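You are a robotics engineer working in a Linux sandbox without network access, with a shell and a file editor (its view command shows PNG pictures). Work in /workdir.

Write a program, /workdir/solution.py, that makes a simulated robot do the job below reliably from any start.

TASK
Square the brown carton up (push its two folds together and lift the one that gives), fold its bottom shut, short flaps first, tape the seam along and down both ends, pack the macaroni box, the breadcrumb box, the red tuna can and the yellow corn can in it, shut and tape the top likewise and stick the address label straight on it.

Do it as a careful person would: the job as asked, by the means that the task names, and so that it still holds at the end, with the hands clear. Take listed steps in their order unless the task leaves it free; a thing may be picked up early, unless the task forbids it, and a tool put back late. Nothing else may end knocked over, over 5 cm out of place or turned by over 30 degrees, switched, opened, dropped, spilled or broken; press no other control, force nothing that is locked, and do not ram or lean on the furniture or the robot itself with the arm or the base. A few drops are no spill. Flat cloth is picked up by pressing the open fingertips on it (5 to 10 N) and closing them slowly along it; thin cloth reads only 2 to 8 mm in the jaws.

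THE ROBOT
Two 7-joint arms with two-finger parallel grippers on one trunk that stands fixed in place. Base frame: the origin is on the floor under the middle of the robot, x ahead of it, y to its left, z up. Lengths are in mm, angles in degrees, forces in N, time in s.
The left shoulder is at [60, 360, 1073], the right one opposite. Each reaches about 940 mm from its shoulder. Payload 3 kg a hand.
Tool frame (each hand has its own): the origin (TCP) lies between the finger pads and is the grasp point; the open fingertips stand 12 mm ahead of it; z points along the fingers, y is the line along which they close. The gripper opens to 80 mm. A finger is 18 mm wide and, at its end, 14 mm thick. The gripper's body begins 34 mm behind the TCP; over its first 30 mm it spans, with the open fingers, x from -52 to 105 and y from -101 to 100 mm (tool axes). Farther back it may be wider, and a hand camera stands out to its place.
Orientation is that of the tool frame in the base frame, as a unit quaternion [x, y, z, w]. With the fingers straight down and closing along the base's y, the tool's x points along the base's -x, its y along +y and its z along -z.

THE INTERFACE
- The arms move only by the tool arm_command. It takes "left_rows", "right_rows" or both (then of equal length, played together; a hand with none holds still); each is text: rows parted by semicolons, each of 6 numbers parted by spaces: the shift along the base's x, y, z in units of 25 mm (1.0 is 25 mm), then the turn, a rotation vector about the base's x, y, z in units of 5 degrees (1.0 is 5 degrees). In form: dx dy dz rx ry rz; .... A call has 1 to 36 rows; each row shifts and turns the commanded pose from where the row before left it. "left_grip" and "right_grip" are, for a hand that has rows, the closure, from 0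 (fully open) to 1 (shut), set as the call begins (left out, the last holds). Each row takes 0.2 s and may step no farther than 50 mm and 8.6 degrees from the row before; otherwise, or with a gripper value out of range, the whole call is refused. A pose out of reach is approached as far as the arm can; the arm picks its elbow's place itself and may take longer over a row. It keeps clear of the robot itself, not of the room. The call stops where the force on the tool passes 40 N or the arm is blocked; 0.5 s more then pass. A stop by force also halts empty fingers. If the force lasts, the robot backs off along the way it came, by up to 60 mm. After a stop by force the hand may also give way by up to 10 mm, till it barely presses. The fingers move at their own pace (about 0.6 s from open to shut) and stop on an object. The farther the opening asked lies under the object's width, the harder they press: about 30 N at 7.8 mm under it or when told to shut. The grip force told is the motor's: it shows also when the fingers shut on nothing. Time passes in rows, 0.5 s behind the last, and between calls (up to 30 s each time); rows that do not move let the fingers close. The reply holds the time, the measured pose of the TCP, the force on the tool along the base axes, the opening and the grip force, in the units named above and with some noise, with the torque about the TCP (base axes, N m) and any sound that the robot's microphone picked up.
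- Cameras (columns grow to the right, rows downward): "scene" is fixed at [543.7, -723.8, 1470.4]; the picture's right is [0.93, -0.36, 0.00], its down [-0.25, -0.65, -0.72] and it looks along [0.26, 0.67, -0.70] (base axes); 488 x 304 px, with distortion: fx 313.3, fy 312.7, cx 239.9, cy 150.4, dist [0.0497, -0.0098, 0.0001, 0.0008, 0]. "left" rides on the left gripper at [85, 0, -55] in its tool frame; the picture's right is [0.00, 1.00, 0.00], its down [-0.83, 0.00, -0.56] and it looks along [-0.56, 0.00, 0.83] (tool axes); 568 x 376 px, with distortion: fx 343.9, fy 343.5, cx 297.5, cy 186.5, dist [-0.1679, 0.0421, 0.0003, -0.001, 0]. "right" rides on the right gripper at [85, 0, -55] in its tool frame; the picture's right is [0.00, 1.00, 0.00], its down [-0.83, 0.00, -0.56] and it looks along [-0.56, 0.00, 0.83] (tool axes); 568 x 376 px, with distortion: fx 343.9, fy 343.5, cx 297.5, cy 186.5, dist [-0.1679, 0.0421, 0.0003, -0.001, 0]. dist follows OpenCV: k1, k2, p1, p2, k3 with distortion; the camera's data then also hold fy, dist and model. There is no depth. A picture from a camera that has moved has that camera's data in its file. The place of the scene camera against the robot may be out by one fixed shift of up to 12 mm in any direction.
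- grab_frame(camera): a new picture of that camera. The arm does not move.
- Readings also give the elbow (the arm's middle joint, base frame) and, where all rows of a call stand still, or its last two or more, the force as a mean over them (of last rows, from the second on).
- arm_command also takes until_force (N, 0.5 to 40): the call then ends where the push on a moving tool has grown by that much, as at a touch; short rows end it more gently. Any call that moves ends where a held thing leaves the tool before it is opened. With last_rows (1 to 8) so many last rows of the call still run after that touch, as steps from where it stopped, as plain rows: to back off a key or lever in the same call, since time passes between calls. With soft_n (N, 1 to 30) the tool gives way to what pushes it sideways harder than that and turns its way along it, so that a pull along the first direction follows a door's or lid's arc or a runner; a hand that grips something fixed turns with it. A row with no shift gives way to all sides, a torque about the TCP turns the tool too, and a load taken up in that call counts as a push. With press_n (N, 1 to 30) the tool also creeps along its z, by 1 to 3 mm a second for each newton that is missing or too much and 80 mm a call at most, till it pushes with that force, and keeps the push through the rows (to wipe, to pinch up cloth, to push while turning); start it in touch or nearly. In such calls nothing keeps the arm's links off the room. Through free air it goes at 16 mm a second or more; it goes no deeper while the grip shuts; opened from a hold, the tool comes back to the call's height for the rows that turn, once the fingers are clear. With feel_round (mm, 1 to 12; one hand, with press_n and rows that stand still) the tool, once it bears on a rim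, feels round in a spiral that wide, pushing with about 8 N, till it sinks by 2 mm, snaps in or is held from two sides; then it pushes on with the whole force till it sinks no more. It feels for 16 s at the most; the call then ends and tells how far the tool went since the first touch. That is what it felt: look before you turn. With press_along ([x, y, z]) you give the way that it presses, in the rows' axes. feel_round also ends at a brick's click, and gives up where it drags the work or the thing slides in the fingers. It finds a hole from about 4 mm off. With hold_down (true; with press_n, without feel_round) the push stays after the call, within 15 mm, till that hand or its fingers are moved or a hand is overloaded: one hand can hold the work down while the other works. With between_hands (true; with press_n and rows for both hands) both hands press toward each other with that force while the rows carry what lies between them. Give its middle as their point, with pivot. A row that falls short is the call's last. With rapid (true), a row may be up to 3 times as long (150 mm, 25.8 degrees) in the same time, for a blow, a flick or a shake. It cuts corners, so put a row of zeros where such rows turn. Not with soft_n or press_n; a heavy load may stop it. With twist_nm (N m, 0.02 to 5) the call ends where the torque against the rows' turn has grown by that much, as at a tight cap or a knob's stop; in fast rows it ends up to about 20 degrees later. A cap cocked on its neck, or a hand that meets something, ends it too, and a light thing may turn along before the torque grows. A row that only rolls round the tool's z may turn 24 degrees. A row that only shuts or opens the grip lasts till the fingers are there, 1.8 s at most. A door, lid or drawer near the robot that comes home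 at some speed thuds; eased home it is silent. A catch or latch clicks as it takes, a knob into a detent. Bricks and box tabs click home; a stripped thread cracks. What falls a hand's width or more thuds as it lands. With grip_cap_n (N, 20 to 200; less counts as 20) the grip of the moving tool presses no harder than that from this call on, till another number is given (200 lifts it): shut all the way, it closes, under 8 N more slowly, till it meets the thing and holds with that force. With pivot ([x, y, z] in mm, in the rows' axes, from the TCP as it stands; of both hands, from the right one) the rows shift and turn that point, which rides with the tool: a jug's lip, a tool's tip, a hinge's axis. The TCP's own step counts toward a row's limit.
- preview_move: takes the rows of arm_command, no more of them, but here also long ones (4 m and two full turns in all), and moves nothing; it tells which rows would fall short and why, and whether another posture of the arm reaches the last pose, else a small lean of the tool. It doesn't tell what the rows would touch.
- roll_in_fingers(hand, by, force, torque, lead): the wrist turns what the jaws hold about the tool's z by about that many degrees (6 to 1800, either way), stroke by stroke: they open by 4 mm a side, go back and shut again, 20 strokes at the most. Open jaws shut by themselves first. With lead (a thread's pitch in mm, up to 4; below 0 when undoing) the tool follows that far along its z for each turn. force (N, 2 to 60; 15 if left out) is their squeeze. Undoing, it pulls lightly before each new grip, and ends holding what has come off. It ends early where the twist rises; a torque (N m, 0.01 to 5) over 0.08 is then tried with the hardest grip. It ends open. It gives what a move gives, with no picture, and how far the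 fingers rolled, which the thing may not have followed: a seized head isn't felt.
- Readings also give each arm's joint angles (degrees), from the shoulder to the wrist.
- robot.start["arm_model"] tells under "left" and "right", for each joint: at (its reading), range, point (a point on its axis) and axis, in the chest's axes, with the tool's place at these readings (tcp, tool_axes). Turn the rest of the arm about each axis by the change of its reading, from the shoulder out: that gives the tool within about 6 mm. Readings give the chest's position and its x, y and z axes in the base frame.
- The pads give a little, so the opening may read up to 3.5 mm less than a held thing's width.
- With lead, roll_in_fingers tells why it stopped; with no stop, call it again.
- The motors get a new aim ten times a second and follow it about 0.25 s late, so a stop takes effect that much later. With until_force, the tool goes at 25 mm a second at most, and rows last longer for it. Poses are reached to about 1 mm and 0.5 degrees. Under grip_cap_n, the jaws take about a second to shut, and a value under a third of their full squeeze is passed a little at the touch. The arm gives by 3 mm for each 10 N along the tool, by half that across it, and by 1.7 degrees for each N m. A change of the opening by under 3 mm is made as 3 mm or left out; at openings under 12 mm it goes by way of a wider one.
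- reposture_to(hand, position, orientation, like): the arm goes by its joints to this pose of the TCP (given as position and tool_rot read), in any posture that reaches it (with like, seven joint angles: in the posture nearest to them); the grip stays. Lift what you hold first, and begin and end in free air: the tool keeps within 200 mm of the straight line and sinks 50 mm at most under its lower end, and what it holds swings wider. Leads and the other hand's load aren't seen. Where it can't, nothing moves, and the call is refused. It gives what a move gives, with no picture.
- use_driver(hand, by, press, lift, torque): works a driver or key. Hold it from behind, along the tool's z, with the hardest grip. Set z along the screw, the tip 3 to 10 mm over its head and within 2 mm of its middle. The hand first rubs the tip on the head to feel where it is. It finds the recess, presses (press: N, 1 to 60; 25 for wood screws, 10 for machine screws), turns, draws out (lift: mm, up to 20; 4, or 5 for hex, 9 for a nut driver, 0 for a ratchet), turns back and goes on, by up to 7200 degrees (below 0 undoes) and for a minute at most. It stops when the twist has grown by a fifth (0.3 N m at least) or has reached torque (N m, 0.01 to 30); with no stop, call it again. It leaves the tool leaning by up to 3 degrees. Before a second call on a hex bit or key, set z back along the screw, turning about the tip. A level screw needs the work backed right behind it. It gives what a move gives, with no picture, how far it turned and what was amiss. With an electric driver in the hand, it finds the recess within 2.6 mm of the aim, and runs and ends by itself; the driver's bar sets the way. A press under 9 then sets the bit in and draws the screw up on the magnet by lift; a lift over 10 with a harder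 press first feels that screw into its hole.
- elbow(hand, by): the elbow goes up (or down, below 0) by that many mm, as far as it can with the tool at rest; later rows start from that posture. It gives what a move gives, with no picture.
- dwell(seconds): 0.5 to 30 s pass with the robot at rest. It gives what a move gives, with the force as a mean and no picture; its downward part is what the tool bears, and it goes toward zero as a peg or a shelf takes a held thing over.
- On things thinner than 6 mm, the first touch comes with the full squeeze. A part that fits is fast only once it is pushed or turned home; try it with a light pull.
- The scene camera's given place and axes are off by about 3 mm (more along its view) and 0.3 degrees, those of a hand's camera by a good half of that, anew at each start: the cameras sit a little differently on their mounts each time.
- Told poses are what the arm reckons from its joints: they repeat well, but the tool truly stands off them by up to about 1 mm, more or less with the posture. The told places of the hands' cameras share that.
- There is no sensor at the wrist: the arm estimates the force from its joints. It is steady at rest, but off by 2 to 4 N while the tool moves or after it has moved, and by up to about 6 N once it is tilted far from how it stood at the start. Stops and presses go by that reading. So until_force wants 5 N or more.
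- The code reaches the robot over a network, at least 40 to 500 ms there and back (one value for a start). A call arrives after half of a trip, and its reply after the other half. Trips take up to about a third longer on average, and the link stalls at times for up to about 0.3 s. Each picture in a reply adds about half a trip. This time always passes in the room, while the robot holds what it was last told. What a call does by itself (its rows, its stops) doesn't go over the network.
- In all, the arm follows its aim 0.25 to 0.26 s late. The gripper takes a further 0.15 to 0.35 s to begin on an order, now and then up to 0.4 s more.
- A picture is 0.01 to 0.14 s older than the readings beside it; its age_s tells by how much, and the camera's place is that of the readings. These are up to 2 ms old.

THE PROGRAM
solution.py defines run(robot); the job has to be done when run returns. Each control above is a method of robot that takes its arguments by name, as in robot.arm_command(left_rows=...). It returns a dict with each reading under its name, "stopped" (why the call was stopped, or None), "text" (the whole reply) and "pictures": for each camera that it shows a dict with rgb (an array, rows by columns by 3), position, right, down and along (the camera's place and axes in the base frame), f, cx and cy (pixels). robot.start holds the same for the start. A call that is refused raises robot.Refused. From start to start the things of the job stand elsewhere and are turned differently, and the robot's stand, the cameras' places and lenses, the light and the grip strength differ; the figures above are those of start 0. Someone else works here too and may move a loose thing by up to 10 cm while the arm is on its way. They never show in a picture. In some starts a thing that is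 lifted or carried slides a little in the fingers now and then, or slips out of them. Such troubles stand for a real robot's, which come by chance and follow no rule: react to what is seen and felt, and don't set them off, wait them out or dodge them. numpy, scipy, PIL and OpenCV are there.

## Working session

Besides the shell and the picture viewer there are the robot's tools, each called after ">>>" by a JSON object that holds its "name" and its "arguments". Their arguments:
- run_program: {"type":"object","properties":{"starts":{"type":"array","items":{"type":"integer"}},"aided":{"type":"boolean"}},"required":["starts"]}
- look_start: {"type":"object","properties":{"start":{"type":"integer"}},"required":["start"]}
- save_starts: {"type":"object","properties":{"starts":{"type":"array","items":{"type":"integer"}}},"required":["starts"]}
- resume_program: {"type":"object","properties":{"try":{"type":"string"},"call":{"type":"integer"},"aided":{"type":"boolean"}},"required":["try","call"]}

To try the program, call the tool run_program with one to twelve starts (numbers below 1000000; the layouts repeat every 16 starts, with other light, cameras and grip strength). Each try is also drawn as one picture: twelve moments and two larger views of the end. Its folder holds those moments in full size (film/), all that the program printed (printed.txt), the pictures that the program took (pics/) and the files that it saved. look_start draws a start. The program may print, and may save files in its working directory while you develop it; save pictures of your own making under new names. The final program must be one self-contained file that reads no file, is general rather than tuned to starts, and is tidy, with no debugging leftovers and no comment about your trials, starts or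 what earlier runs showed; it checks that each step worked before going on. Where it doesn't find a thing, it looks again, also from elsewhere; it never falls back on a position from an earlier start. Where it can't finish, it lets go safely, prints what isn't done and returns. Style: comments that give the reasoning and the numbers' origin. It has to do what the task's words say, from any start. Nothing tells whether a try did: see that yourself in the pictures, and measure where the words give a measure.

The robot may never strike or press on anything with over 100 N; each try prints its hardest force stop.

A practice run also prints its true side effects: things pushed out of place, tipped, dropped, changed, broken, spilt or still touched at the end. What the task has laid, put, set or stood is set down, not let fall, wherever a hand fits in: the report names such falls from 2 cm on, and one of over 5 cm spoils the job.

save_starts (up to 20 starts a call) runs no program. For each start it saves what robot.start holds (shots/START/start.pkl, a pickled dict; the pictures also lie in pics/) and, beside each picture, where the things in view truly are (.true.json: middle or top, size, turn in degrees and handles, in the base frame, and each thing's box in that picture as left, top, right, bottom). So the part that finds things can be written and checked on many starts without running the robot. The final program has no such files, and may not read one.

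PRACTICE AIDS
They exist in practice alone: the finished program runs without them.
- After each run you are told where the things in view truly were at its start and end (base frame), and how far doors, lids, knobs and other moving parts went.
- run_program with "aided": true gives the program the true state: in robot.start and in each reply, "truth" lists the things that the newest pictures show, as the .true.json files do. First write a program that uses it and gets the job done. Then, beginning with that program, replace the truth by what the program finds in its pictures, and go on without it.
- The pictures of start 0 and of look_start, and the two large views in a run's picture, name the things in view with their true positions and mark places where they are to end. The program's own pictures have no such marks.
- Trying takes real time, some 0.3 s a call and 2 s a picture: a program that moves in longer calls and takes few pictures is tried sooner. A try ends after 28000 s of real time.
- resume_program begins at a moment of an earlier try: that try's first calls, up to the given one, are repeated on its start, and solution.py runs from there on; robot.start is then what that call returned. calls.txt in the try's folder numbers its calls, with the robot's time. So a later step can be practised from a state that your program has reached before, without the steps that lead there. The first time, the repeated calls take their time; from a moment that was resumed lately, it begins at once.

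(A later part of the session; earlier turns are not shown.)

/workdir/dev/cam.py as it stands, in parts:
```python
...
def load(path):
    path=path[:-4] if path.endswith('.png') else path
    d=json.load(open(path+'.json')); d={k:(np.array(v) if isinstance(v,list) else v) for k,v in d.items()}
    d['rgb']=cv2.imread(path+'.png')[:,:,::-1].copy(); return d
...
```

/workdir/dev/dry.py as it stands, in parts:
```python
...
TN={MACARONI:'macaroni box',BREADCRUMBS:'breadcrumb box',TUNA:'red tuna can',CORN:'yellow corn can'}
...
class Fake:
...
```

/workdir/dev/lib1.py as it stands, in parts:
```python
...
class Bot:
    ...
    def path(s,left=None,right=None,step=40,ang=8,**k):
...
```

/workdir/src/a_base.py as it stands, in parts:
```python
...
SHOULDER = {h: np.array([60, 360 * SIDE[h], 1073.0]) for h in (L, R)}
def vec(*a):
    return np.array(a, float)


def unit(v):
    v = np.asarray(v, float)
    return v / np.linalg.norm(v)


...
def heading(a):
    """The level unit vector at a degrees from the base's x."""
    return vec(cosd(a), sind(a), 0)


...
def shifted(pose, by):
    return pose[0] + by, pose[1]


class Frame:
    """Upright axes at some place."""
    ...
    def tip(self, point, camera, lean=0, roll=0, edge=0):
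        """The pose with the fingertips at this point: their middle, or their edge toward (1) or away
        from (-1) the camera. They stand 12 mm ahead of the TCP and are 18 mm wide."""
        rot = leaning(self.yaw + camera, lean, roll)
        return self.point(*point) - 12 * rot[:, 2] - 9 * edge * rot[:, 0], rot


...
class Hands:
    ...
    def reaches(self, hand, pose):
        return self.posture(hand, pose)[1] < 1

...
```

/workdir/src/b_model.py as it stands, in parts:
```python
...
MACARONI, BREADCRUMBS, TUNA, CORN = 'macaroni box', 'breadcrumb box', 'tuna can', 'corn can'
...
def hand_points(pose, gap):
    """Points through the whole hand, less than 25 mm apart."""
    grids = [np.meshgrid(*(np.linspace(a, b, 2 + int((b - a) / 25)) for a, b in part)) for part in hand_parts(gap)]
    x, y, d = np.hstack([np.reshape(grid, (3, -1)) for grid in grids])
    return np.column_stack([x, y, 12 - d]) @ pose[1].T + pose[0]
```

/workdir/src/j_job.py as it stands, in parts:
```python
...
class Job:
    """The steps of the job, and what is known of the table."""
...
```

```bash
cd /workdir && sed -n 1,400p src/j_job.py
```

```text
# How the goods are held for packing: the hand, its lean, the fingertips' depth under the top and distance
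# from the middle, and how much the hand swerves to the left as it leaves.
HOLDS = {MACARONI: (R, 33, 12, 15, 0), BREADCRUMBS: (R, 33, 11, 22, 0), TUNA: (L, 28, 12, 0, 0.5), CORN: (L, 10, 12, 0, 0.5)}
# How the tape gun is held: how far ahead of the handle's middle, and the hand's lean.
GUN_GRIP, GUN_LEAN = 56, -18


def from_side(frame, hand, x, out, up, pitch, edge=-1, yaw=0):
    """The hand comes from its own side, camera on top, with the fingers pitch degrees under the level.
    out is counted from the frame toward that side."""
    return frame.tip((x, SIDE[hand] * out, up), yaw - 90 * SIDE[hand], 90 - pitch, edge=edge)


def away(pose, by, aside):
    """On the way back from a grasp: along the fingers, and a share of that to the left."""
    return shifted(backed(pose, by), aside * by * Y)


def on_handle(gun, up=0, lean=GUN_LEAN):
    """On the tape gun's handle, near the heavy roll. A weak grip would let the gun droop until the handle's
    end meets the camera, so the hand leans that far from the start."""
    return gun.point(GUN_GRIP, 0, up), leaning(gun.yaw + 180, lean)


class Job:
    """The steps of the job, and what is known of the table."""

    def __init__(self, robot):
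        self.hands, self.eyes = Hands(robot), Eyes()
        self.things = {}            # Blocks by name: the goods, and what else a hand has to keep off
        self.set_out = {}           # where goods have been set down to wait
        self.near_edge = self.left_edge = None
        self.flat = None            # the middle of the flat carton
        self.fold = None            # where its left fold is to lie for squaring
        self.work = None            # where the carton is worked on from then on: the middle of its foot
        self.carton = None          # the squared carton: the middle of its rim, x along the seam
        self.label = None
        self.gun = None             # where it lies, if that is known
        self.gun_home = None        # where the gun was taken from, before any slip

    def steps(self):
        return [('make room for the carton', self.make_room),
                ('square the carton up', self.square_up),
                ('stand it bottom up', self.upend),
                ('fold the short bottom flaps', lambda: self.fold_short_flaps(self.crease_together, 0)),
                ('turn its seam toward the robot', self.swing_round),
                ('shut the bottom', self.shut_bottom),
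                ('tape the bottom', self.tape),
                ('stand it upright', self.stand_upright),
                ('open its top wide', lambda: self.spread_long_flaps(85, 45, 0)),
                ('pack the macaroni box', self.pack_macaroni),
                ('pack the breadcrumb box', self.pack_breadcrumbs),
                ('pack the tuna can', self.pack_tuna),
                ('pack the corn can', self.pack_corn),
                ('shut the top', self.shut_top),
                ('tape the top', self.tape),
                ('stick the label on', self.stick_label)]

    # Looking

    def look(self, hand):
        return self.eyes.view(self.hands.call('grab_frame', camera=hand)['pictures'][hand], hand, self.hands)

    def view(self, hand, target, along, tilt, distance):
        """The pose from which the hand's camera looks at the target, along an azimuth and tilted from
        straight down, or more if the arm needs that. The camera is set at 34 degrees to the fingers."""
        for tilt in range(tilt, tilt + 25, 6):
            rot = leaning(along + 180, 34 - tilt)
            pose = target - distance * (heading(along) * sind(tilt) - Z * cosd(tilt)) - rot @ CAMERA, rot
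            if self.hands.reaches(hand, pose):
                break
        return pose

    def safe_height(self):
        """Over the goods, the gun and the feeder, and over the carton's flaps once it stands."""
        return (self.carton.origin[2] if self.carton else TABLE) + 150

    def from_above(self, see, *known, which=(L, R)):
        """What see makes of pictures from high over the table, taken from more places until it is sure."""
        views = []
        places = [{L: (500, 90), R: (590, -380)}, {L: (620, 0), R: (500, -520)}, {L: (560, 280), R: (650, -430)}]
        for place in places:
            self.hands.travel({h: (vec(*place[h], 1130), leaning(180)) for h in which}, self.safe_height(),
                              gaps={h: 80 for h in which})
            views += [self.look(h) for h in which]
            try:
                return see(views, *known)
            except NotSeen:
                if place is places[-1]:
                    raise

    def close_in(self, hand, see, known, hover):
        """Take the hand to hover(place) and look from there, since someone may have moved the thing while
        the hand was on its way. Gives the thing's place."""
        for _ in range(4):
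            self.hands.travel({hand: hover(known)}, self.safe_height(), gaps={hand: 80})
            try:
                seen = see([self.look(hand)], known)
                if np.linalg.norm(seen.origin - known.origin) < 12:
                    return seen
                known = seen
            except NotSeen:
                known = self.from_above(see, known, which=[hand])
        raise Trouble('what the hand went for would not stay in its place')

    def take_stock(self, views):
        """Find all that lies on the table beside the flat carton."""
        if not self.work:
            self.near_edge, self.left_edge = see_table(views)
        self.set_flat(see_flat(views, self.flat))
        for name in SIZES:
            if not (name == BREADCRUMBS and self.stacked()):
                self.things[name] = see_goods(views, name, self.things.get(name))
        self.gun, self.label = see_gun(views, self.gun), see_label(views, self.label)
        self.things['gun'] = Block(self.gun.moved(93, -15, -29), (310, 60, 58))
        self.things['tape roll'] = Block(self.gun.moved(*ROLL - 29 * Z), (110, 110, 58), cylinder=True)
        self.things['feeder'] = Block(self.label.moved(72, 0, -75), (145, 120, 76))

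    def stacked(self):
        """Whether the macaroni box lies on the breadcrumb box and hides it, not just leans on it."""
        return self.things[MACARONI].origin[2] > TABLE + SIZES[BREADCRUMBS][2] - 6

    def set_flat(self, flat):
        self.flat = flat
        self.things['flat'] = Block(flat, (2 * FLAP + WALL, LENGTH + WIDTH, 12))

    def look_at_carton(self, which=(L, R), along=45):
        target = self.carton.point(10, 0, -45)
        self.hands.travel({h: self.view(h, target, -along * SIDE[h], 40, 460) for h in which},
                          self.carton.origin[2] + 170, gaps={h: 80 for h in which})
        for hand in which:
            self.hands.unwind(hand, 25)
        return [self.look(h) for h in which]

    def check_carton(self, long_flaps, short_flaps, which=(L, R), sides=(45, 30, 60)):
        """Measure where the carton stands, and make sure that its flaps stand at about these angles."""
        for along in sides:
            views = self.look_at_carton(which, along)
            try:
                self.carton = see_carton(views, self.carton, long_flaps, short_flaps)
                return views
            except NotSeen:
                if along == sides[-1]:
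                    raise

    def park(self, hand):
        middle = self.work.origin[1] if self.work else -100
        return vec(520, middle + 340 * SIDE[hand], 1100), leaning(180)

    def travel_alone(self, hand, pose, gap=80):
        """One hand goes to work while the other gets out of its way."""
        self.hands.travel({hand: pose, OTHER[hand]: self.park(OTHER[hand])}, self.safe_height(), gaps={hand: gap})

    def let_go(self):
        """Put back what a hand still holds, and take both hands up out of the way."""
        hands = self.hands
        hands.settle((L, R))
        for hand in (R, L):
            with suppress(Trouble, hands.robot.Refused):
                if hand in hands.holds:
                    width, pose = hands.holds[hand]
                    hands.put(hand, pose, self.safe_height(), width + 14)
            with suppress(Trouble, hands.robot.Refused):
                hands.grip(hand, max(hands.gap(hand), 20))
                hands.meets(hand, backed(hands.aim[hand], 30))
            with suppress(Trouble, hands.robot.Refused):
                hands.travel({hand: self.park(hand)}, self.safe_height())

    @contextmanager
    def attempt(self):
        """Moves whose outcome is looked at afterwards anyway: if one is stopped, the hands just let go."""
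        try:
            yield
        except Stopped:
            self.let_go()

    # Moving the goods

    def clearance(self, points, but, also=()):
        return min(thing.distance(points) for thing in [*also, *(t for name, t in self.things.items() if name not in but)])

    def fits(self, hand, pose, gap, but, aside=0, also=()):
        """Whether the hand gets down to this pose and away again, with a few mm to spare."""
        for p in (pose, away(pose, 30, aside), away(pose, 90, aside), shifted(away(pose, 90, aside), 50 * Z)):
            points = hand_points(p, gap)
            if points[:, 2].min() < TABLE + 2 or self.clearance(points, but, also) < 3:
                return False
        return all(self.hands.reaches(hand, shifted(p, 3 * unit(pose[0] - SHOULDER[hand])))
                   for p in (pose, away(pose, 90, aside)))

    def still_there(self, hand, name):
        """Take a close look, since someone may have moved the thing while the hand was on its way."""
        thing, close, hover = self.things[name], None, self.hands.aim[hand]
        with suppress(NotSeen):
            self.things[name] = close = see_goods([self.look(hand)], name, thing)
            if close.matches(thing):
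                return True
        far = self.from_above(see_goods, name, close or thing)
        if not far.matches(thing):
            self.things[name] = far
        elif not close:         # it is there, but glare or its neighbours blur it from close by
            self.travel_alone(hand, hover)
            return True
        return False            # else the close look stands: from afar a leaning box seems to lie flat

    def pick(self, hand, name, choose, aside=0):
        """Take a thing, or tell that there is no way to. choose(thing) gives the grasp for where it lies, as
        Block.grasp takes it."""
        hands = self.hands
        for _ in range(6):
            thing, grasp = self.things[name], choose(self.things[name])
            if not grasp:
                return False
            self.travel_alone(hand, away(thing.grasp(*grasp), 90, aside))
            if not self.still_there(hand, name):
                continue
            pose = self.things[name].grasp(grasp[0] + self.things[name].turned_from(thing), *grasp[1:])
            hands.move(hand, away(pose, 35, aside), gap=thing.size[1] + 16)
            if hands.take_hold(hand, pose, thing.size[1]):
                with suppress(Slipped):
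                    hands.move(hand, shifted(pose, 8 * Z), shifted(away(pose, 80, aside), 8 * Z), step=20)
                    return True
            hands.move(hand, hands.aim[hand], away(pose, 90, aside), gap=thing.size[1] + 16)
        raise Trouble('could not take hold of the ' + name)

    def shift_goods(self, hand, name, spots):
        """Move a thing to the first of these places that the hand can take it to."""
        hands, gap, depth = self.hands, SIZES[name][1] + 16, SIZES[name][2] / 2 - 1
        plan = []

        def cameras(thing):
            return (90, 105, 75, 120, 60, 150, 30, 180, 0, -30, 210) if thing.cylinder else (thing.yaw, thing.yaw + 180)

        def grasps(thing):
            """Leaning, rolling and gripping a box's near end all add to the reach, but rolled pads lie askew."""
            far = [(45, 0)] if thing.cylinder else [(35, -18), (45, -18), (45, 20 - thing.size[0] / 2)]
            for roll in (0,) if thing.cylinder else (0, -5, 5, -10, 10, -15, 15):
                for (lean, along), camera in product([(0, 0), (12, 0), (24, 0), (35, 0)] + far, cameras(thing)):
                    yield camera, lean, roll, depth, along

        def gets_down(pose):
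            return self.fits(hand, pose, gap, [name]) and all(
                self.clearance(hand_points(shifted(pose, up * Z), gap), [name]) > 3 for up in (40, 80, 120))

        def choose(thing):
            for grasp in grasps(thing):
                if self.fits(hand, thing.grasp(*grasp), gap, [name]):
                    for goal in map(thing.at, spots):
                        for pose in (goal.grasp(camera, *grasp[1:]) for camera in cameras(goal)):
                            if gets_down(pose):
                                plan[:] = goal, pose
                                return grasp

        self.set_out.pop(name, None)
        for _ in range(8):
            if not self.pick(hand, name, choose):
                self.slide_goods(hand, name, spots, choose)
            else:
                try:
                    hands.put(hand, plan[1], self.safe_height(), gap - 2)
                    self.things[name] = self.set_out[name] = plan[0]
                    hands.move(hand, backed(hands.aim[hand], 70), step=25)
                except Slipped:
                    self.things[name] = self.from_above(see_goods, name)
            if self.waits(name):
                return
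        raise Trouble('found no way to move the ' + name)

    def waits(self, name):
        return name in self.set_out and np.linalg.norm(self.things[name].origin - self.set_out[name].origin) < 8

    def slide_goods(self, to_hand, name, spots, choose):
        """Slide a thing that can't be gripped, with the fingertips on its top: it holds to them better than
        to the table. A can goes straight to one of the spots if it can. Else the thing goes toward a shoulder
        and into the open, if possible to where choose finds a grasp. Leaning by 45 degrees, the hand reaches
        farthest. A box is touched beyond its middle if possible, so that it doesn't tip over its near edge."""
        hands, thing = self.hands, self.things[name]

        def on_top(beyond, hand, along, swerve, lean, by=0, up=0):
            reach = Frame(thing.point(along, 0, 0) + by, azimuth(thing.origin - SHOULDER[hand]) + swerve)
            return reach.tip((beyond, 0, thing.size[2] + up), 0, lean, edge=-1)

        def room(by):
            outline = thing.outline() + by
            return min(self.clearance(outline, [name]), outline[:, 0].min() - self.near_edge + 8,
                       self.left_edge - outline[:, 1].max() + 8)

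        def free(moves):
            return [by for by in moves if min(room(0.6 * by), room(by)) > 8]

        def ways(moves):
            beyond, along = ([0], [0]) if thing.cylinder else ((8, 2, -4), (0, -20, 20, -40, 40))
            for touch in product(beyond, (to_hand, OTHER[to_hand]), along, (0, -20, 20, -40, 40, -60), (45, 35, 20, 8)):
                if moves and self.fits(touch[1], on_top(*touch), 0, [name]):
                    yield from ((touch, by) for by in moves if self.fits(touch[1], on_top(*touch, by), 0, [name]))

        straight = free(spot.origin - thing.origin for spot in spots
                        if thing.cylinder and thing.distance(spot.origin[None]) < 80)
        moves = free(heading(a) * length for a in range(0, 360, 15) for length in (20, 35, 50, 65))
        moves.sort(key=lambda by: np.linalg.norm(thing.origin + by - SHOULDER[to_hand]) - min(room(by), 25))
        grippable = (by for by in moves[:40] if choose(thing.at(Frame(thing.origin + by, thing.yaw))))
        touch, by = next(chain(ways(straight + list(islice(grippable, 8))), ways(moves[:20])), (None, None))
        if touch is None:
            raise Trouble('the %s is out of reach' % name)
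        hand = touch[1]
        self.travel_alone(hand, backed(on_top(*touch), 90))
        if self.still_there(hand, name):
            goal, thing = thing.at(Frame(thing.origin + by, thing.yaw)), self.things[name]
            by = goal.origin - thing.origin
            # Aimed this much too low, the arm presses with about 13 N; it is softer far out, where the boxes
            # lie. A lighter press or a faster pull lets the fingertips slip.
            low = -7 if thing.cylinder else -11
            hands.move(hand, on_top(*touch, 0, 12), gap=0)
            hands.move(hand, on_top(*touch, 0, low), step=6)
            hands.move(hand, on_top(*touch, by, low), step=2)
            self.things[name] = goal
            if thing.cylinder and any(np.allclose(spot.origin, goal.origin) for spot in spots):
                self.set_out[name] = goal
            hands.move(hand, on_top(*touch, by, 20), backed(on_top(*touch, by, 20), 70), step=25)
            hands.grip(hand, 80)
            self.still_there(hand, name)

    def make_room(self):
        """Bring the flat carton to where both hands reach all round it, and the goods to where they can
        still be taken once the carton stands in front of them. A fresh look decides each move."""
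        self.from_above(self.take_stock)
        if not self.work:
            self.choose_places()
        # Behind the right end of the flat carton there is room for one box only, so they are stacked.
        stack = [self.work.moved(160, y, 0, 90) for y in (-145, -155, -165)]
        for _ in range(14):
            can = self.can_to_move()
            beside = [self.things[name] for name in BOXES if self.things[name].origin[0] < stack[0].origin[0] - 10]
            left = min([self.fold.origin[1]] + [thing.outline()[:, 1].min() - 10 for thing in beside
                                                if thing.origin[1] > self.flat.origin[1]])
            goal = Frame((self.work.origin[0], left - 185, TABLE))
            lower = self.things[BREADCRUMBS]
            with self.attempt():
                if can:
                    self.shift_goods(L, *can)
                elif np.linalg.norm(self.flat.origin - goal.origin) > 6 or abs(self.flat.yaw) > 2.5:
                    self.slide_flat(goal)
                elif np.linalg.norm(lower.origin - stack[1].origin) > 20:
                    self.shift_goods(R, BREADCRUMBS, stack)
                elif not self.stacked():
                    self.shift_goods(R, MACARONI, [lower.moved(0, 0, lower.size[2])])
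                else:
                    return
            self.from_above(self.take_stock)
        raise Trouble('the things would not stay in their places')

    def choose_places(self):
        """The carton stays as far right as it lies, away from the feeder, with its flaps ending just over the
        table's edge, where a hand can get low."""
        x, roll = self.near_edge + 120, self.things['tape roll'].outline()[:, 1].max()
        fold = max(self.flat.origin[1] + 185, -160)         # the left hand reaches no farther
        # At first the right hand needs 45 mm between the flat carton, 370 mm wide, and the tape roll.
        self.fold = Frame((x, max(fold, roll + 415), TABLE))
        # Later the left hand has to reach down into the carton, and the cans need table beside it.
        self.work = Frame((x, max(max(fold, roll + 370) - LENGTH / 2, min(-175, self.left_edge - 230)), TABLE))

    def can_to_move(self):
        """A can that has to move, and places for it. One that has no good place yet may wait for its turn,
        unless it is in the way; then the other one has to give up its place."""
        cans = sorted(CANS, key=lambda name: -self.things[name].origin[1])
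        strays = [name for name in cans if not (self.waits(name) or self.stands_well(name, self.things[name], 0))]
        urgent = any(self.in_the_way(self.things[name], 0) for name in strays)
        for name in strays + [name for name in cans if urgent and name not in strays]:
            spots = self.good_spots(name)
            if spots:
                return name, spots
        if urgent:
            raise Trouble('there is no room for the cans')

    def in_the_way(self, can, spare):
        """Of the wall that swings over the left fold in squaring, or of the hand that pushes there."""
        x, y, _ = can.origin - self.work.origin
        return (x < 170 and y < LENGTH / 2 + 80 + spare or
                can.distance(hand_points(self.on_left_fold(-12, 1), 48)) < 4 + spare / 2)

    def stands_well(self, name, thing, spare):
        """Whether a thing can stay where it is until it is taken for packing."""
        if not self.carton and self.in_the_way(thing, spare):
            return False
        rim = self.carton or self.work.moved(0, 0, UPRIGHT_RIM - TABLE)
        return bool(self.packing_grasp(name, thing, rim, 6 + spare))

    def good_spots(self, name):
        """Free places for a thing to wait in, the best first: beside the carton, on the side of its hand.
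        Only the tuna can is low enough to stand under the left hand's camera, so it leaves the table's front
        to the corn."""
        thing, side = self.things[name], SIDE[HOLDS[name][0]]
        best = vec(self.near_edge + (38 if name == CORN else 128), self.work.origin[1] + side * 240, TABLE)
        ys = np.arange(self.left_edge - 32, self.work.origin[1] - 300, -10)
        grid = [Frame((x, y, TABLE), 90) for x in self.near_edge + np.arange(38, 300, 15) for y in ys
                if side * (y - self.work.origin[1]) > 150]
        grid.sort(key=lambda spot: np.linalg.norm((spot.origin - best) * (1, 2, 0)))
        free = (spot for spot in grid if self.clearance(thing.at(spot).outline(), [name, 'flat']) > 30)
        return list(islice((spot for spot in free if self.stands_well(name, thing.at(spot), 6)), 8))
```

```bash
cd /workdir && sed -n 660,860p src/j_job.py
```

```text
    def hold_shut(self):
        """The left hand takes over from the right one. Aimed 12 mm too low, it presses with about 18 N and
        so holds the carton still."""
        hands, carton, hold = self.hands, self.carton, self.across_seam
        hands.move(L, hold(45, 30), gap=62)
        hands.move(L, *(hold(angle) for angle in range(45, 91, 5)), hold(90, -12), step=8)
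        hands.move(R, from_side(carton, R, 70, 26, 30, 36), from_side(carton, R, 70, 120, 80, 30), step=20)

    # Taping

    def tape(self):
        """Tape the seam that the left hand holds shut, and again if the strip doesn't show all along."""
        hands, self.gun_home = self.hands, None
        for _ in range(3):
            # Seen square-on, the two ends show best where they are.
            self.check_carton(90, 90, [R], sides=(90, 75, 45))
            holding = hands.aim[L]
            self.carry_gun(self.gun_to_carton)
            hands.move(L, holding)          # any stop on the way has ended its push
            self.gun = None
            with suppress(Stopped, Slipped):
                self.run_gun()
            try:
                self.carry_gun(self.gun_to_home)
            except Trouble as trouble:
                if R in hands.holds:
                    raise
                print('The tape gun fell and was not put back: %s.' % trouble)
            hands.move(L, shifted(hands.aim[L], 85 * Z), from_side(self.carton, L, -10, 130, 85, 22), step=20)
            with suppress(NotSeen):
                views = self.check_carton(90, 90)
                self.travel_alone(R, self.carton.tip((LENGTH / 2 + 55, 0, 45), 0, 20))
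                views.append(self.look(R))
                hands.travel({R: self.view(R, self.carton.point(-LENGTH / 2, 0, -20), 0, 55, 250)}, self.safe_height())
                if shows_tape(views + [self.look(R)], self.carton):
                    return
            self.shut_again()
        raise Trouble('the tape would not go on')

    def carry_gun(self, way):
        """Carry the gun by way(), and take it up again from wherever it lies if it slips."""
        for _ in range(4):
            with suppress(Slipped):
                if R in self.hands.holds or self.take_gun():
                    return way()
            self.gun = None
        raise Trouble('could not keep hold of the tape gun')

    def take_gun(self):
        hands = self.hands
        self.gun = self.close_in(R, see_gun, self.gun or self.find_gun(), lambda gun: on_handle(gun, 100, 0))
        self.gun_home = self.gun_home or self.gun
        hands.move(R, on_handle(self.gun, 40), gap=60)
        if hands.take_hold(R, on_handle(self.gun), 22, back=on_handle(self.gun_home)):
            hands.move(R, on_handle(self.gun, 35), step=12)
            return True
        hands.move(R, hands.aim[R], on_handle(self.gun, 150), gap=60)
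        return False

    def fits_on_gun(self, pose):
        height = self.carton.origin[2] - TABLE
        carton = Block(self.carton.moved(0, 0, -height), (LENGTH + 8, WIDTH + 8, height))
        return self.fits(R, pose, 60, ['gun', 'tape roll'], also=[carton])

    def find_gun(self):
        """Where the gun lies after a fall, once it lies flat, right side up and within reach."""
        for _ in range(6):
            gun = self.from_above(see_fallen_gun, self.near_edge, which=[R])
            level = Frame((*gun.origin[:2], GUN_AXIS), gun.yaw)
            if abs(gun.roll) < 12 and gun.origin[2] < GUN_AXIS + 10 and self.fits_on_gun(on_handle(level)):
                return level
            with suppress(Stopped):
                self.topple_gun(gun) if 45 < abs(gun.roll) < 135 else self.swivel_gun(gun)
            with suppress(Stopped):
                self.hands.grip(R, 80)
                self.hands.move(R, backed(self.hands.aim[R], 60))
        raise Trouble('could not lay the tape gun right')

    def topple_gun(self, gun):
        """Tip a gun that stands on its edge past its balance, with the roll loosely between the fingers; a push
        would only slide it. It goes toward the carton if there is room, since the table soon ends on the other side."""
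        foot = Frame((*(gun.origin + gun.axes @ ROLL)[:2], TABLE), wrapped(gun.yaw, 180))
        side = 1 if foot.origin[1] < self.carton.origin[1] - WIDTH / 2 - 220 else -1

        def tipped(angle, up=85):
            return foot.tip((-15, side * up * sind(angle), up * cosd(angle)), 180, -25, side * angle)

        self.hands.travel({R: tipped(0, 125)}, self.safe_height(), gaps={R: 80})
        if not self.hands.meets(R, tipped(0)):
            self.hands.move(R, tipped(0), *map(tipped, range(0, 46, 5)), gap=62)

    def slide_gun(self, gun):
        """Slide a gun whose handle can't be got at back to its place, by the top of the roll."""
        hands, top = self.hands, Frame(gun.origin + gun.axes @ ROLL + 26 * Z)
        touches = (top.tip((0, 0, 0), *way) for way in ((-90, 0), (-90, -25), (-90, -25, 20), (-45, 30), (0, 45)))
        touch = next(filter(self.fits_on_gun, touches), None)
        if touch is None:
            raise Trouble('the tape gun lies out of reach')
        hands.travel({R: shifted(touch, 25 * Z)}, self.safe_height(), gaps={R: 0})
        if hands.meets(R, shifted(touch, -25 * Z), force=8):
            hands.shift(R, -5 * Z)
            hands.shift(R, (self.gun_home.point(*ROLL) - top.origin) * (1, 1, 0), step=3)

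    def swivel_gun(self, gun):
        """Hang the gun from the end of its handle, in a grip so light that it swivels, and lay it down again
        near its place. One that lay on its back is turned half round and laid down on its other side."""
        hands, home, start = self.hands, self.gun_home, gun.moved(0, 0, 35 * sind(gun.pitch))
        # Any farther out or to the right, the arm could not hold it upright.
        goal = Frame((self.near_edge + 55, max(home.origin[1] + 20, -600), GUN_AXIS + 6), -5)

        def raised(frame, angle, camera):
            """The gun's far end, 283 mm from the grip, stays on the table. The hand leans toward it."""
            place = frame.point(248 - 283 * cosd(angle) + 29 * sind(angle), 0, 283 * sind(angle) + 29 * cosd(angle) - 29)
            return place, leaning(frame.yaw + camera, np.clip(angle - 20, 0, 50) * cosd(camera))

        camera = next((camera for camera in (180, 0) if self.fits_on_gun(raised(start, 0, camera))), None)
        if camera is None:
            return self.slide_gun(gun)
        hands.travel({R: shifted(raised(start, 0, camera), 40 * Z)}, self.safe_height(), gaps={R: 50})
        if hands.meets(R, raised(start, 0, camera)):
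            return self.slide_gun(gun)
        hands.grip(R, 18)
        hands.move(R, *(raised(start, angle, camera) for angle in range(10, 61, 10)), step=20)
        # The pads' friction holds the gun up to 15 degrees off plumb, so the last 40 of the lean decide its side.
        camera += 180 * (abs(gun.roll) > 90)
        over = raised(goal, 80, camera)[0] + 60 * Z
        hands.travel({R: (over, raised(goal, 30, camera)[1])}, TABLE + 380)
        hands.move(R, (over, raised(goal, 80, camera)[1]), swing=4)
        hands.move(R, *(raised(goal, angle, camera) for angle in range(80, -1, -5)), step=15)

    def beside_carton(self, gun):
        """The gun lifted, and moved left to the end of the free table. It is carried flat and low wherever it
        can be: it is heavy, and a high fall may leave it lying so that it can't be taken again."""
        boxes = [self.things[name].outline()[:, 1].min() for name in BOXES if name in self.things]
        free = min([self.carton.origin[1] - WIDTH / 2] + boxes) - max(gun.point(x, 0, 0)[1] for x in (0, 236))
        return shifted(on_handle(gun, 35), max(0, free - 120) * Y)      # the hand spans 101 mm to that side

    def gun_to_carton(self):
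        self.hands.move(R, self.beside_carton(self.gun), step=25)
        self.hands.travel({R: self.roller(160, 45, 80)}, self.safe_height())

    def gun_to_home(self):
        self.hands.travel({R: self.beside_carton(self.gun_home)}, self.safe_height())
        self.hands.put(R, on_handle(self.gun_home), TABLE, 60)
        self.gun = self.gun_home
        self.hands.shift(R, 150 * Z)

    def roller(self, x, up, tilt, twist=0):
        """The hand's pose that puts the gun's roller at this place over the seam. The handle is tilted up
        from the level toward the robot; the hand is twisted on by itself."""
        gun = self.carton.rot @ turn(Y, tilt - 90) @ leaning(90, 90)
        return (self.carton.point(x, 0, up) - gun @ vec(GUN_GRIP - ROLLER[0], ROLLER[1], 0),
                gun @ turn(Z, twist) @ turn(Y, GUN_LEAN))

    def run_gun(self):
        """Run the gun's roller up the far end, along the seam and down the near end. The
        strip breaks off half way down a wall, 52 mm from the rim, so it begins and ends just short of that."""
        hands, carton = self.hands, self.carton

        def roll(*stages, **options):
            hands.move(R, *(self.roller(*stage) for stage in stages), **options)

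        roll((140, -42, 86), step=30)
        # The tape needs 3.5 N to stick, at which the handle pries weak jaws open. They bear more the farther
        # they are pried, so the hand keeps twisting all the way up the wall.
        hands.heard = ''
        roll((125, -42, 86), (118, -42, 86), (118, -42, 86, 9), step=5, swing=3)
        # They would not push the roller over the far corner either, so it passes high and comes down behind it.
        roll((118, 3, 86, 12), (117, 14, 86, 9), (116, 23, 86, 4), (105, 23, 86), (100, 14, 85), (70, 12, 80),
             step=6, swing=3)
        if 'rip' not in hands.heard:
            return roll((75, 40, 80), (160, 60, 80))
        # The tape now holds the far end, and the left hand makes way for the gun.
        hands.move(L, from_side(carton, L, -70, 0, 30, 40, yaw=40), from_side(carton, L, -50, 60, 30, 22),
                   from_side(carton, L, -10, 55, 20, 22), gap=80)
        hands.move(L, from_side(carton, L, -10, 55, -8, 22), step=6)
        roll((-20, 11, 70), (-104, 10, 45), step=12)
        # Round the near corner the roller keeps its distance, or it would stay on top. Then the handle is
        # laid nearly level, so that the wall pushes along it and pries less.
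        roll(*((-111 - 21 * sind(a), 1 + 10 * cosd(a), 45 - a / 10) for a in (20, 45, 70, 90)),
             (-131, -7, 35), (-119, -11, 28), (-119, -15, 10), (-119, -45, 10), step=6, swing=4)
        # Drawn away, the tape tears off. The handle rises again, or the wrist would come too near the shoulder.
        roll((-135, -45, 35), (-160, -45, 55), (-205, -35, 65), (-205, 100, 70), step=20)

    def stand_upright(self):
        half = vec(LENGTH / 2 + CARD, WIDTH / 2 + CARD, (UPENDED_RIM + CARD - TABLE) / 2)
        between = self.work.moved(-25, 0, 0)
        self.quarter_turn(self.carton.moved(0, 0, TABLE - UPENDED_RIM), half, (-30, 60), -55, between)
        self.quarter_turn(between, half[::-1], (-3, 42), -90, self.work)
        self.carton = self.work.moved(0, 0, UPRIGHT_RIM - TABLE)
        self.check_carton(0, 0)

    # Packing

    def place_open_carton(self, goal):
        """Bring the open carton to the goal, unless it is seen there already."""
        self.drag_carton(goal, -45, 0)
        self.things.update(open_carton(self.carton))

    def packing_grasp(self, name, thing, rim, spare=0):
```

```bash
cd /workdir && cat /tmp/t2.py | head -40; grep -n "^SIZES\|^TABLE\|^SHOULDER\|^REACH" -A1 src/*.py | head -20; grep -n "def reaches" -A22 src/*.py; sed -n 1,60p dev/mc.py; nproc
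```

```text
import sys; a=sys.argv[1]; sys.argv=['x']; sys.path.insert(0,'/workdir/dev')
import dry,time
M,B=dry.MACARONI,dry.BREADCRUMBS
for s,m in [(10,(M,0,13,36)),(3,(M,0,61,77)),(3,(M,0,20,38)),(15,(B,0,51,99)),(10,(M,0,153,90)),(13,(M,0,138,57)),(15,(M,0,23,42)),(8,(B,0,303,49)),(3,(M,0,112,37))][int(a)::2]:
    dry.one(s,m,True)
src/a_base.py:12:SHOULDER = {h: np.array([60, 360 * SIDE[h], 1073.0]) for h in (L, R)}
src/a_base.py-13-
--
src/b_model.py:2:TABLE = 750.0                   # the table top's height
src/b_model.py-3-LENGTH, WIDTH, FLAP = 220, 150, 75      # the carton's inside, and the length of its flaps
--
src/b_model.py:17:SIZES = {MACARONI: (110, 54, 40), BREADCRUMBS: (90, 50, 34), TUNA: (55, 55, 38), CORN: (55, 55, 42)}
src/b_model.py-18-COLOURS = {MACARONI: 'blue', BREADCRUMBS: 'orange', TUNA: 'red', CORN: 'yellow'}
src/a_base.py:311:    def reaches(self, hand, pose):
src/a_base.py-312-        return self.posture(hand, pose)[1] < 1
src/a_base.py-313-
src/a_base.py-314-    def unwind(self, hand, limit):
src/a_base.py-315-        """With the upper arm upright, joints 1 and 3 can wind up against each other until one of them
src/a_base.py-316-        meets its end. Past the limit this undoes that, high up, since the hand swings wide meanwhile."""
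src/a_base.py-317-        if abs(self.joints(hand)[2]) > limit:
src/a_base.py-318-            p, rot = pose = self.raised(hand, self.aim[hand], 1100), self.aim[hand][1]
src/a_base.py-319-            with suppress(Stopped):
src/a_base.py-320-                self.move(hand, pose)
src/a_base.py-321-            with suppress(self.robot.Refused):
src/a_base.py-322-                self.call('reposture_to', hand=hand, position=p.tolist(),
src/a_base.py-323-                          orientation=Rotation.from_matrix(rot).as_quat().tolist(),
src/a_base.py-324-                          like=self.posture(hand, pose)[0].tolist())
src/a_base.py-325-            self.settle([hand])
"""mc.py part nparts count names phases: Monte-Carlo of displaced things in the dry run"""
import sys,random,time; a=sys.argv[1:]; sys.argv=['x']; sys.path.insert(0,'/workdir/dev')
import dry
N={'t':dry.TUNA,'c':dry.CORN,'m':dry.MACARONI,'b':dry.BREADCRUMBS}
rnd=random.Random(1); cases=[(rnd.randrange(16),(N[rnd.choice(a[3])],int(rnd.choice(a[4])),rnd.randrange(360),rnd.randrange(35,100))) for _ in range(int(a[2]))]
res=[]
for s,m in cases[int(a[0])::int(a[1])]:
    res.append(dry.one(s,m,False))
print('ok',res.count(True),'failed',res.count(False),'skipped',res.count(None))
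2
```

```bash
cd /workdir && cat dev/dry.py; sed -n 225,312p src/a_base.py
```

```text
"""kinematic dry run of the job over layouts: reach and clearance"""
import inspect,sys,glob,json,pickle,os
os.chdir('/workdir')
src=''.join(open(f).read()+'\n' for f in sorted(glob.glob('src/[a-y]_*.py'))).replace("raise Slipped('the carton was no longer between the hands')",'pass')
exec(src)
OFF=src[:src.index('# How the goods are held')].count('\n')
np.set_printoptions(precision=0,suppress=True,linewidth=200)
from scipy.spatial import cKDTree
TN={MACARONI:'macaroni box',BREADCRUMBS:'breadcrumb box',TUNA:'red tuna can',CORN:'yellow corn can'}
EDGE=[255,91,250,335,36,150,235,70,320,200,135,235,55,175,195,135]
def layout(s):
    if os.path.exists('dev/layouts.json'): return json.load(open('dev/layouts.json'))[str(s)]
    T={}
    for f in glob.glob(f'shots/{s}/pics/*.true.json'):
        d=json.load(open(f)); d=d if isinstance(d,list) else d.get('things',d)
        for t in d: T[t['name']]=t
    T.setdefault('brown carton',{'centre':[723,{4:-322,9:-215,14:-218}.get(s,0),752],'yaw':-90})
    y=T['brown carton']['centre'][1]
    T.setdefault('address label',{'centre':[848,y+270,825],'yaw':-90})
    T.setdefault('red tape gun',{'handles':[[658,y-405,779]],'yaw':10})
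    return T
class Fake:
    Refused=type('Refused',(Exception,),{})
    def __init__(s,start):
        s.start=start; s.arms={h:Arm(start,h) for h in (L,R)}; s.q={h:s.arms[h].at.copy() for h in (L,R)}
        s.p={h:(np.array(start[h+'_position']),Rotation.from_quat(start[h+'_tool_rot']).as_matrix()) for h in (L,R)}
        s.g={L:80,R:80}; s.t=0; s.notes={}; s.job=None; s.held=None; s.calls=0; s.pics=0
    def note(s,k,v,extra=''):
        f=sys._getframe(); names=[]
        while f:
            if 'self' in f.f_locals and isinstance(f.f_locals['self'],Job) and not f.f_code.co_name.startswith('<'): names.append('%s:%d'%(f.f_code.co_name,f.f_lineno-OFF))
            f=f.f_back
        k=(names[-1].split(':')[0]+'/'+names[0] if names else '',k)
        if k not in s.notes or v<s.notes[k][0]: s.notes[k]=(v,extra)
    def reply(s,stop=None):
        r={'stopped':stop,'text':'heard: snap rip','t':s.t,'pictures':{L:None,R:None}}; s.calls+=1
        for h in (L,R):
            r[h+'_position']=s.p[h][0]+(4*Y if any(f.function=='lift_fold' for f in inspect.stack(0)[:6]) and not any(f.function=='travel' for f in inspect.stack(0)[:6]) else 0); r[h+'_tool_rot']=Rotation.from_matrix(s.p[h][1]).as_quat(); r[h+'_finger_gap']=s.g[h]; r[h+'_joint angles']=s.q[h]; r[h+'_contact_force']=[0,0,0]
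        return r
    def grab_frame(s,camera): s.pics+=1; return s.reply()
    def reposture_to(s,hand,position,orientation,like): s.q[hand]=np.array(like); s.t+=3; return s.reply()
    def dwell(s,seconds): s.t+=seconds; return s.reply()
    def arm_command(s,**k):
        rows={h:[np.array(r.split(),float) for r in k[h+'_rows'].split(';')] for h in (L,R) if h+'_rows' in k}
        s.t+=0.9
        for h in rows:
            if h+'_grip' in k:
                s.g[h]=80*(1-k[h+'_grip'])
                if s.held and s.hh==h:
                    t=W[s.held]; p0,r0=s.at; dr=s.p[h][1]@r0.T; o=s.p[h][0]+dr@(t.origin-p0)
                    W[s.held]=t.at(Frame(o,azimuth(dr@t.rot[:,0]))); s.held=None
                if s.g[h]==0:
                    s.g[h]=3
                    for n,t in W.items():
                        if np.linalg.norm(t.point(0,0,t.size[2])-s.p[h][0])<45 and s.p[h][0][2]-12<t.origin[2]+t.size[2]: s.g[h]=t.size[1]; s.held=n; s.hh=h; s.at=s.p[h]
                    if s.job.gun and np.linalg.norm(s.job.gun.point(GUN_GRIP,0,0)-s.p[h][0])<20: s.g[h]=22
        for i in range(len(next(iter(rows.values())))):
            s.t+=max(0.2,max(np.linalg.norm(rows[h][i][:3]) for h in rows)) if 'until_force' in k else 0.2
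            for h in rows:
                r=rows[h][i]; assert np.linalg.norm(r[:3])<=2 and np.linalg.norm(r[3:])*5<=8.6
                s.p[h]=(s.p[h][0]+r[:3]*25,Rotation.from_rotvec(np.radians(r[3:]*5)).as_matrix()@s.p[h][1])
                q=s.q[h].copy(); q[2]+=0.15*(10-q[2]); q[0]+=0.1*(-SIDE[h]*azimuth(s.p[h][0]-SHOULDER[h])-q[0])
                s.q[h],e=s.arms[h].solve(*s.p[h],q)
                if e>1: s.note('IK '+h,-e,'%s q%s'%(s.p[h][0],s.q[h]))
                P=hand_points(s.p[h],s.g[h])+(8*Z if k.get('until_force')==8 else 0)
                for n,t in s.job.things.items():
                    if n in('carton','flat') or n.startswith('flaps') or (n in SIZES and s.g[h]==t.size[1] and n==s.held): continue
                    if np.linalg.norm(t.point(0,0,t.size[2])-s.p[h][0])<(60 if n in SIZES else 110) and (n in SIZES or (n,h) in (('gun',R),('feeder',L)) and s.step in('tape the bottom','tape the top','stick the label on')): continue
                    if n in('gun','tape roll') and s.g[h]==22: continue
                    d=t.distance(P)
                    if d<4: s.note('%s near %s'%(h,n),d,'%s'%s.p[h][0])
            if np.linalg.norm(s.p[L][0]-s.p[R][0])<300:
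                d=cKDTree(hand_points(s.p[L],s.g[L])).query(hand_points(s.p[R],s.g[R]))[0].min()
                if d<20 and s.step not in ('shut the bottom','shut the top','stick the label on') or d<3: s.note('hands',d,'%s %s'%(s.p[L][0],s.p[R][0]))
        if k.get('until_force')==6: s.p[R]=(s.p[R][0]+Z*12,s.p[R][1]); return s.reply('touch')
        if k.get('until_force')==8: s.p[L]=(s.p[L][0]+Z*8,s.p[L][1]); return s.reply('touch')
        return s.reply()

def one(s,move=None,verbose=True):
    """move: (name, phase 0 room/1 pack, azimuth, length)"""
    global W,see_table,see_flat,see_goods,see_gun,see_label,see_carton,see_tube,shows_tape,shows_short_flaps_down,area_inside
    T=layout(s)
    W={n:Block(Frame(vec(*T[TN[n]]['centre'])-Z*SIZES[n][2]/2,T[TN[n]]['yaw']),SIZES[n],n in CANS) for n in SIZES}
    def see_table(v): return 548.,EDGE[s]
    def see_flat(v,g=None):
        t=T['brown carton']; return g or Frame((t['centre'][0],t['centre'][1],TABLE),t['yaw']+90).moved(0,-75,0)
    def see_goods(v,n,g=None): return W[n]
    def see_gun(v,g=None): t=T['red tape gun']; return g or Frame(t['handles'][0],t['yaw'])
    def see_label(v,g=None): t=T['address label']; return g or Frame(t['centre'],t['yaw']+90).moved(-57,0,0)
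    def see_carton(v,g,*f): g.shear=0; g.right_flap=-47; return g
    see_tube=see_carton

    def shows_tape(*a): return True
    def shows_short_flaps_down(*a): return True
    def area_inside(*a): return 9999
    Job.look=lambda j,h: j.hands.call('grab_frame',camera=h)
    f=Fake(pickle.load(open(f'shots/{s}/start.pkl','rb'))); job=f.job=Job(f); acts=[]; todo=[move] if move else []
    def wrap(n):
        o=getattr(job,n)
        def w(*a,**k):
            nm=a[1]
            r=o(*a,**k)
            acts.append('%s %s >%s'%({'shift_goods':'shif','slide_goods':'pull'}[n],nm[:4],job.things[nm].origin[:2])); return r
        setattr(job,n,w)
    wrap('shift_goods'); wrap('slide_goods')
    odr=job.drag_carton
    def dr(g,*a):
        if np.linalg.norm(g.origin-job.carton.origin)>20: acts.append('drag %s'%(g.origin-job.carton.origin)[:2])
        odr(g,*a)
    job.drag_carton=dr
    ost=job.still_there
    def st(h,n):
        fr=sys._getframe(1)
        if fr.f_code.co_name=='slide_goods':
            if f.g[h]==80 and np.linalg.norm(job.things[n].origin-fr.f_locals['thing'].origin)>1: W[n]=job.things[n]
        if todo and todo[0][0]==n and todo[0][1]==bool(job.carton):
            _,_,a,l=todo.pop(); t=W[n].at(Frame(W[n].origin+l*heading(a),W[n].yaw)); o=t.outline()
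            others=[th for k,th in job.things.items() if k!=n and not k.startswith('flaps') and not(k=='flat' and job.carton)]
            if min(th.distance(o) for th in others)<5 or o[:,0].min()<548 or o[:,1].max()>EDGE[s] or o[:,0].max()>1000: raise KeyError
            acts.append('MOVED %s>%s'%(W[n].origin[:2],t.origin[:2])); W[n]=t
        return ost(h,n)
    job.still_there=st
    osl=job.slide_flat
    def sl(goal):
        a=job.flat; p=Frame((goal.origin[0],a.origin[1],TABLE)); d={}
        for u,v in ((a,p),(p,goal)):
            for t in np.linspace(0,1,8):
                B=job.things['flat'].at(Frame(u.origin+t*(v.origin-u.origin),u.yaw+t*(v.yaw-u.yaw)))
                for n,th in job.things.items():
                    if n!='flat': d[n]=min(d.get(n,99),B.distance(th.outline()))
        acts.append('slide %s y%.0f %s'%((goal.origin-a.origin)[:2],a.yaw,{n[:4]:int(x) for n,x in d.items() if x<6} or '')); osl(goal)
    job.slide_flat=sl
    ok=True; t0=time.process_time()
    for i,(name,step) in enumerate(job.steps()):
        f.step=name
        if move and i in (1,2,3,4,5,6,7,8):
            job.carton=job.work.moved(0,0,UPRIGHT_RIM-TABLE); job.things.pop('flat',0); continue
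        if move and i>12: break
        try: step()
        except Trouble as e: acts.append('FAILED %s: %s'%(name,e)); ok=False; break
        except KeyError:
            if move: return None
            raise
    if todo: return None
    if verbose or not ok: print('layout',s,move or '','t%.0f'%f.t,f.calls,f.pics,'cpu%.0f'%(time.process_time()-t0),'work',job.work.origin[:2],'; '.join(acts),flush=True)
    if verbose:
        for k,(v,x) in f.notes.items(): print('    ',*k,'%.0f'%v,x)
    return ok
import time; WIDE=4
if __name__=='__main__':
    for s in map(int,sys.argv[1:] or range(16)): one(s)

    def move(self, hand, *poses, gap=None, **options):
        self.follow({hand: poses}, gaps=None if gap is None else {hand: gap}, **options)

    def shift(self, hand, by, **options):
        self.move(hand, shifted(self.aim[hand], by), **options)

    def meets(self, hand, *poses, force=10, **options):
        """Move slowly, and tell whether the hand met something on the way and stopped there."""
        try:
            self.move(hand, *poses, until_force=force, **options)
        except Stopped:
            return True
        return False

    def grip(self, hand, gap, **options):
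        self.shift(hand, np.zeros(3), gap=gap, **options)
        return self.gap(hand)

    def take_hold(self, hand, pose, width, back=None):
        """Go the last bit to a grasp and shut the fingers. Tell whether they hold a thing this wide. If the
        job has to be given up, the thing is put down at the pose back, or else where it was taken."""
        if self.meets(hand, pose) or not -5 < self.grip(hand, 0) - width < width / 5:
            return False
        self.holds[hand] = width, back or pose
        return True

    def put(self, hand, pose, over, gap):
        """Carry what the hand holds to this pose, lower it until it stands, and open the fingers."""
        self.travel({hand: shifted(pose, 25 * Z)}, over)
        self.meets(hand, pose, force=7)
        self.grip(hand, gap)

    def wait(self, seconds):
        self.call('dwell', seconds=seconds)

    def travel(self, goals, over, gaps=None):
        """Take hands through free air to poses: up to the height over, across, and down.

        The last joint can't go all round, so the tool's turn about the vertical is counted out in full
        instead of being taken the shortest way.
        """
        spans = {}
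        for h, (p, rot) in goals.items():
            self.unwind(h, 75)
            here, here_rot = self.aim[h]
            spans[h] = (self.unwound(h, here, here_rot, 180 + SIDE[h] * self.joints(h)[6]),
                        self.unwound(h, p, rot, 180 - SIDE[h] * 45))
        count = 1 + int(max(np.linalg.norm(b - a) for a, b in spans.values()) / 8)
        ways = {}
        for h, (a, b) in spans.items():
            first, last = (self.raised(h, pose, over) for pose in (self.aim[h], goals[h]))
            ways[h] = []
            for t in np.linspace(0, 1, count + 1):
                *swing, camera = a + t * (b - a)
                rot = Rotation.from_rotvec(np.radians([*swing, 0])).as_matrix() @ leaning(camera)
                ways[h].append((first + t * (last - first), rot))
            ways[h].append(goals[h])
        self.follow(ways, step=48, swing=8.4, gaps=gaps)
        self.settle(goals)

    def raised(self, hand, pose, height):
        """The place at this height over a pose, drawn in toward the shoulder where the arm is too short."""
        p, rot = pose
        if p[2] >= height:
            return p
        places = [vec(p[0], p[1], height) - by * heading(azimuth(p - SHOULDER[hand])) for by in range(0, 100, 15)]
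        return next((place for place in places if self.reaches(hand, (place, rot))), places[0])

    def unwound(self, hand, p, rot, near):
        """The fingers' swing from straight down (about x and y) and the camera's azimuth, the latter
        within half a turn of near, which is counted from the direction in which the arm reaches."""
        axis = np.cross(-Z, rot[:, 2])
        sine = np.linalg.norm(axis)
        swing = axis / max(sine, 1e-9) * np.arctan2(sine, -rot[2, 2])
        camera = azimuth(Rotation.from_rotvec(-swing).apply(rot[:, 0]))
        near += azimuth(p - SHOULDER[hand])
        return vec(*np.degrees(swing[:2]), near + wrapped(camera - near))

    def posture(self, hand, pose):
        """Joint angles for a pose with the elbow up, and how far they miss it."""
        p, rot = pose
        reach = azimuth(p - SHOULDER[hand])
        last = SIDE[hand] * (self.unwound(hand, p, rot, 180 - SIDE[hand] * 45)[2] - reach - 180)
        return self.arms[hand].solve(p, rot, vec(-SIDE[hand] * reach, 50, 0, 80, 0, 50, last))

    def reaches(self, hand, pose):
        return self.posture(hand, pose)[1] < 1
```

```bash
cd /workdir && cat > /tmp/t3.py <<'E'
import sys; sys.argv=['x']; sys.path.insert(0,'/workdir/dev')
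import dry,pickle,numpy as np
from dry import *
f=Fake(pickle.load(open('shots/3/start.pkl','rb'))); job=f.job=Job(f)
# max horizontal reach of the fingertip at top z=790 for leans
for lean in (35,45,52,58,65,70,75,80):
    best=None
    for r in range(820,1020,4):
        fr=Frame(vec(*(SHOULDER[L][:2]+r*heading(-20)[:2]),750),-20)
        pose=fr.tip((0,0,40),0,lean,edge=-1)
        pts=hand_points(pose,0)
        if job.hands.reaches(L,shifted(pose,3*unit(pose[0]-SHOULDER[L]))): best=r
    print(lean,best,'lowest',pts[:,2].min()-750)
for p in ((952,50),(927,40),(893,37)): print(p,np.linalg.norm(np.array(p)-SHOULDER[L][:2]),np.linalg.norm(np.array(p)-SHOULDER[R][:2]))
import json
T=json.load(open('dev/layouts.json'))
for s in range(16): print(s,[(n[:4],[int(v) for v in T[str(s)][TN[n]]['centre'][:2]],int(T[str(s)][TN[n]]['yaw']),int(min(np.linalg.norm(np.array(T[str(s)][TN[n]]['centre'][:2])-SHOULDER[h][:2]) for h in (L,R)))) for n in (MACARONI,BREADCRUMBS)])
E
python3 /tmp/t3.py; grep -n "def tip" -A14 src/a_base.py; grep -n "def hand_points" -A25 src/*.py
```

```text
35 888 lowest 40.0
45 900 lowest 40.0
52 904 lowest 40.000000000000114
58 904 lowest 36.38892624773234
65 896 lowest 27.231097385347425
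70 888 lowest 20.798466192397314
75 876 lowest 14.51197026592638
80 None lowest 8.419453635824766
(952, 50) 944.3325685371653 981.7148262097298
(927, 40) 924.1693567739627 954.8240675642817
(893, 37) 893.4304673560221 922.7664926729839
0 [('maca', [907, -153], -1, 871), ('brea', [896, -291], 68, 838)]
1 [('maca', [912, -226], 11, 862), ('brea', [907, -410], 81, 849)]
2 [('maca', [720, 23], 2, 741), ('brea', [917, -222], -30, 868)]
3 [('maca', [891, 33], 78, 893), ('brea', [924, -198], 91, 879)]
4 [('maca', [924, -265], 37, 869), ('brea', [922, -452], -5, 867)]
5 [('maca', [917, -110], 50, 892), ('brea', [934, -293], 112, 877)]
6 [('maca', [925, -163], 74, 887), ('brea', [918, -307], 10, 859)]
7 [('maca', [922, -172], 109, 882), ('brea', [926, -387], 0, 866)]
8 [('maca', [912, -89], -6, 894), ('brea', [882, -183], 10, 840)]
9 [('maca', [913, -173], 93, 873), ('brea', [899, -357], -26, 839)]
10 [('maca', [916, -101], 91, 895), ('brea', [916, -214], 6, 868)]
11 [('maca', [914, -98], -17, 893), ('brea', [920, -236], -32, 869)]
12 [('maca', [926, -194], 75, 881), ('brea', [921, -380], 47, 861)]
13 [('maca', [908, -85], 83, 891), ('brea', [893, -231], 76, 843)]
14 [('maca', [898, -193], 88, 854), ('brea', [899, -379], 115, 839)]
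15 [('maca', [891, -99], 94, 870), ('brea', [900, -250], 101, 847)]
86:    def tip(self, point, camera, lean=0, roll=0, edge=0):
87-        """The pose with the fingertips at this point: their middle, or their edge toward (1) or away
88-        from (-1) the camera. They stand 12 mm ahead of the TCP and are 18 mm wide."""
89-        rot = leaning(self.yaw + camera, lean, roll)
90-        return self.point(*point) - 12 * rot[:, 2] - 9 * edge * rot[:, 0], rot
91-
92-
93-class Trouble(Exception):
94-    """A step could not be done."""
95-
96-
97-class Stopped(Trouble):
98-    """The robot ended a move early."""
99-
100-
src/b_model.py:83:def hand_points(pose, gap):
src/b_model.py-84-    """Points through the whole hand, less than 25 mm apart."""
src/b_model.py-85-    grids = [np.meshgrid(*(np.linspace(a, b, 2 + int((b - a) / 25)) for a, b in part)) for part in hand_parts(gap)]
src/b_model.py-86-    x, y, d = np.hstack([np.reshape(grid, (3, -1)) for grid in grids])
src/b_model.py-87-    return np.column_stack([x, y, 12 - d]) @ pose[1].T + pose[0]
```

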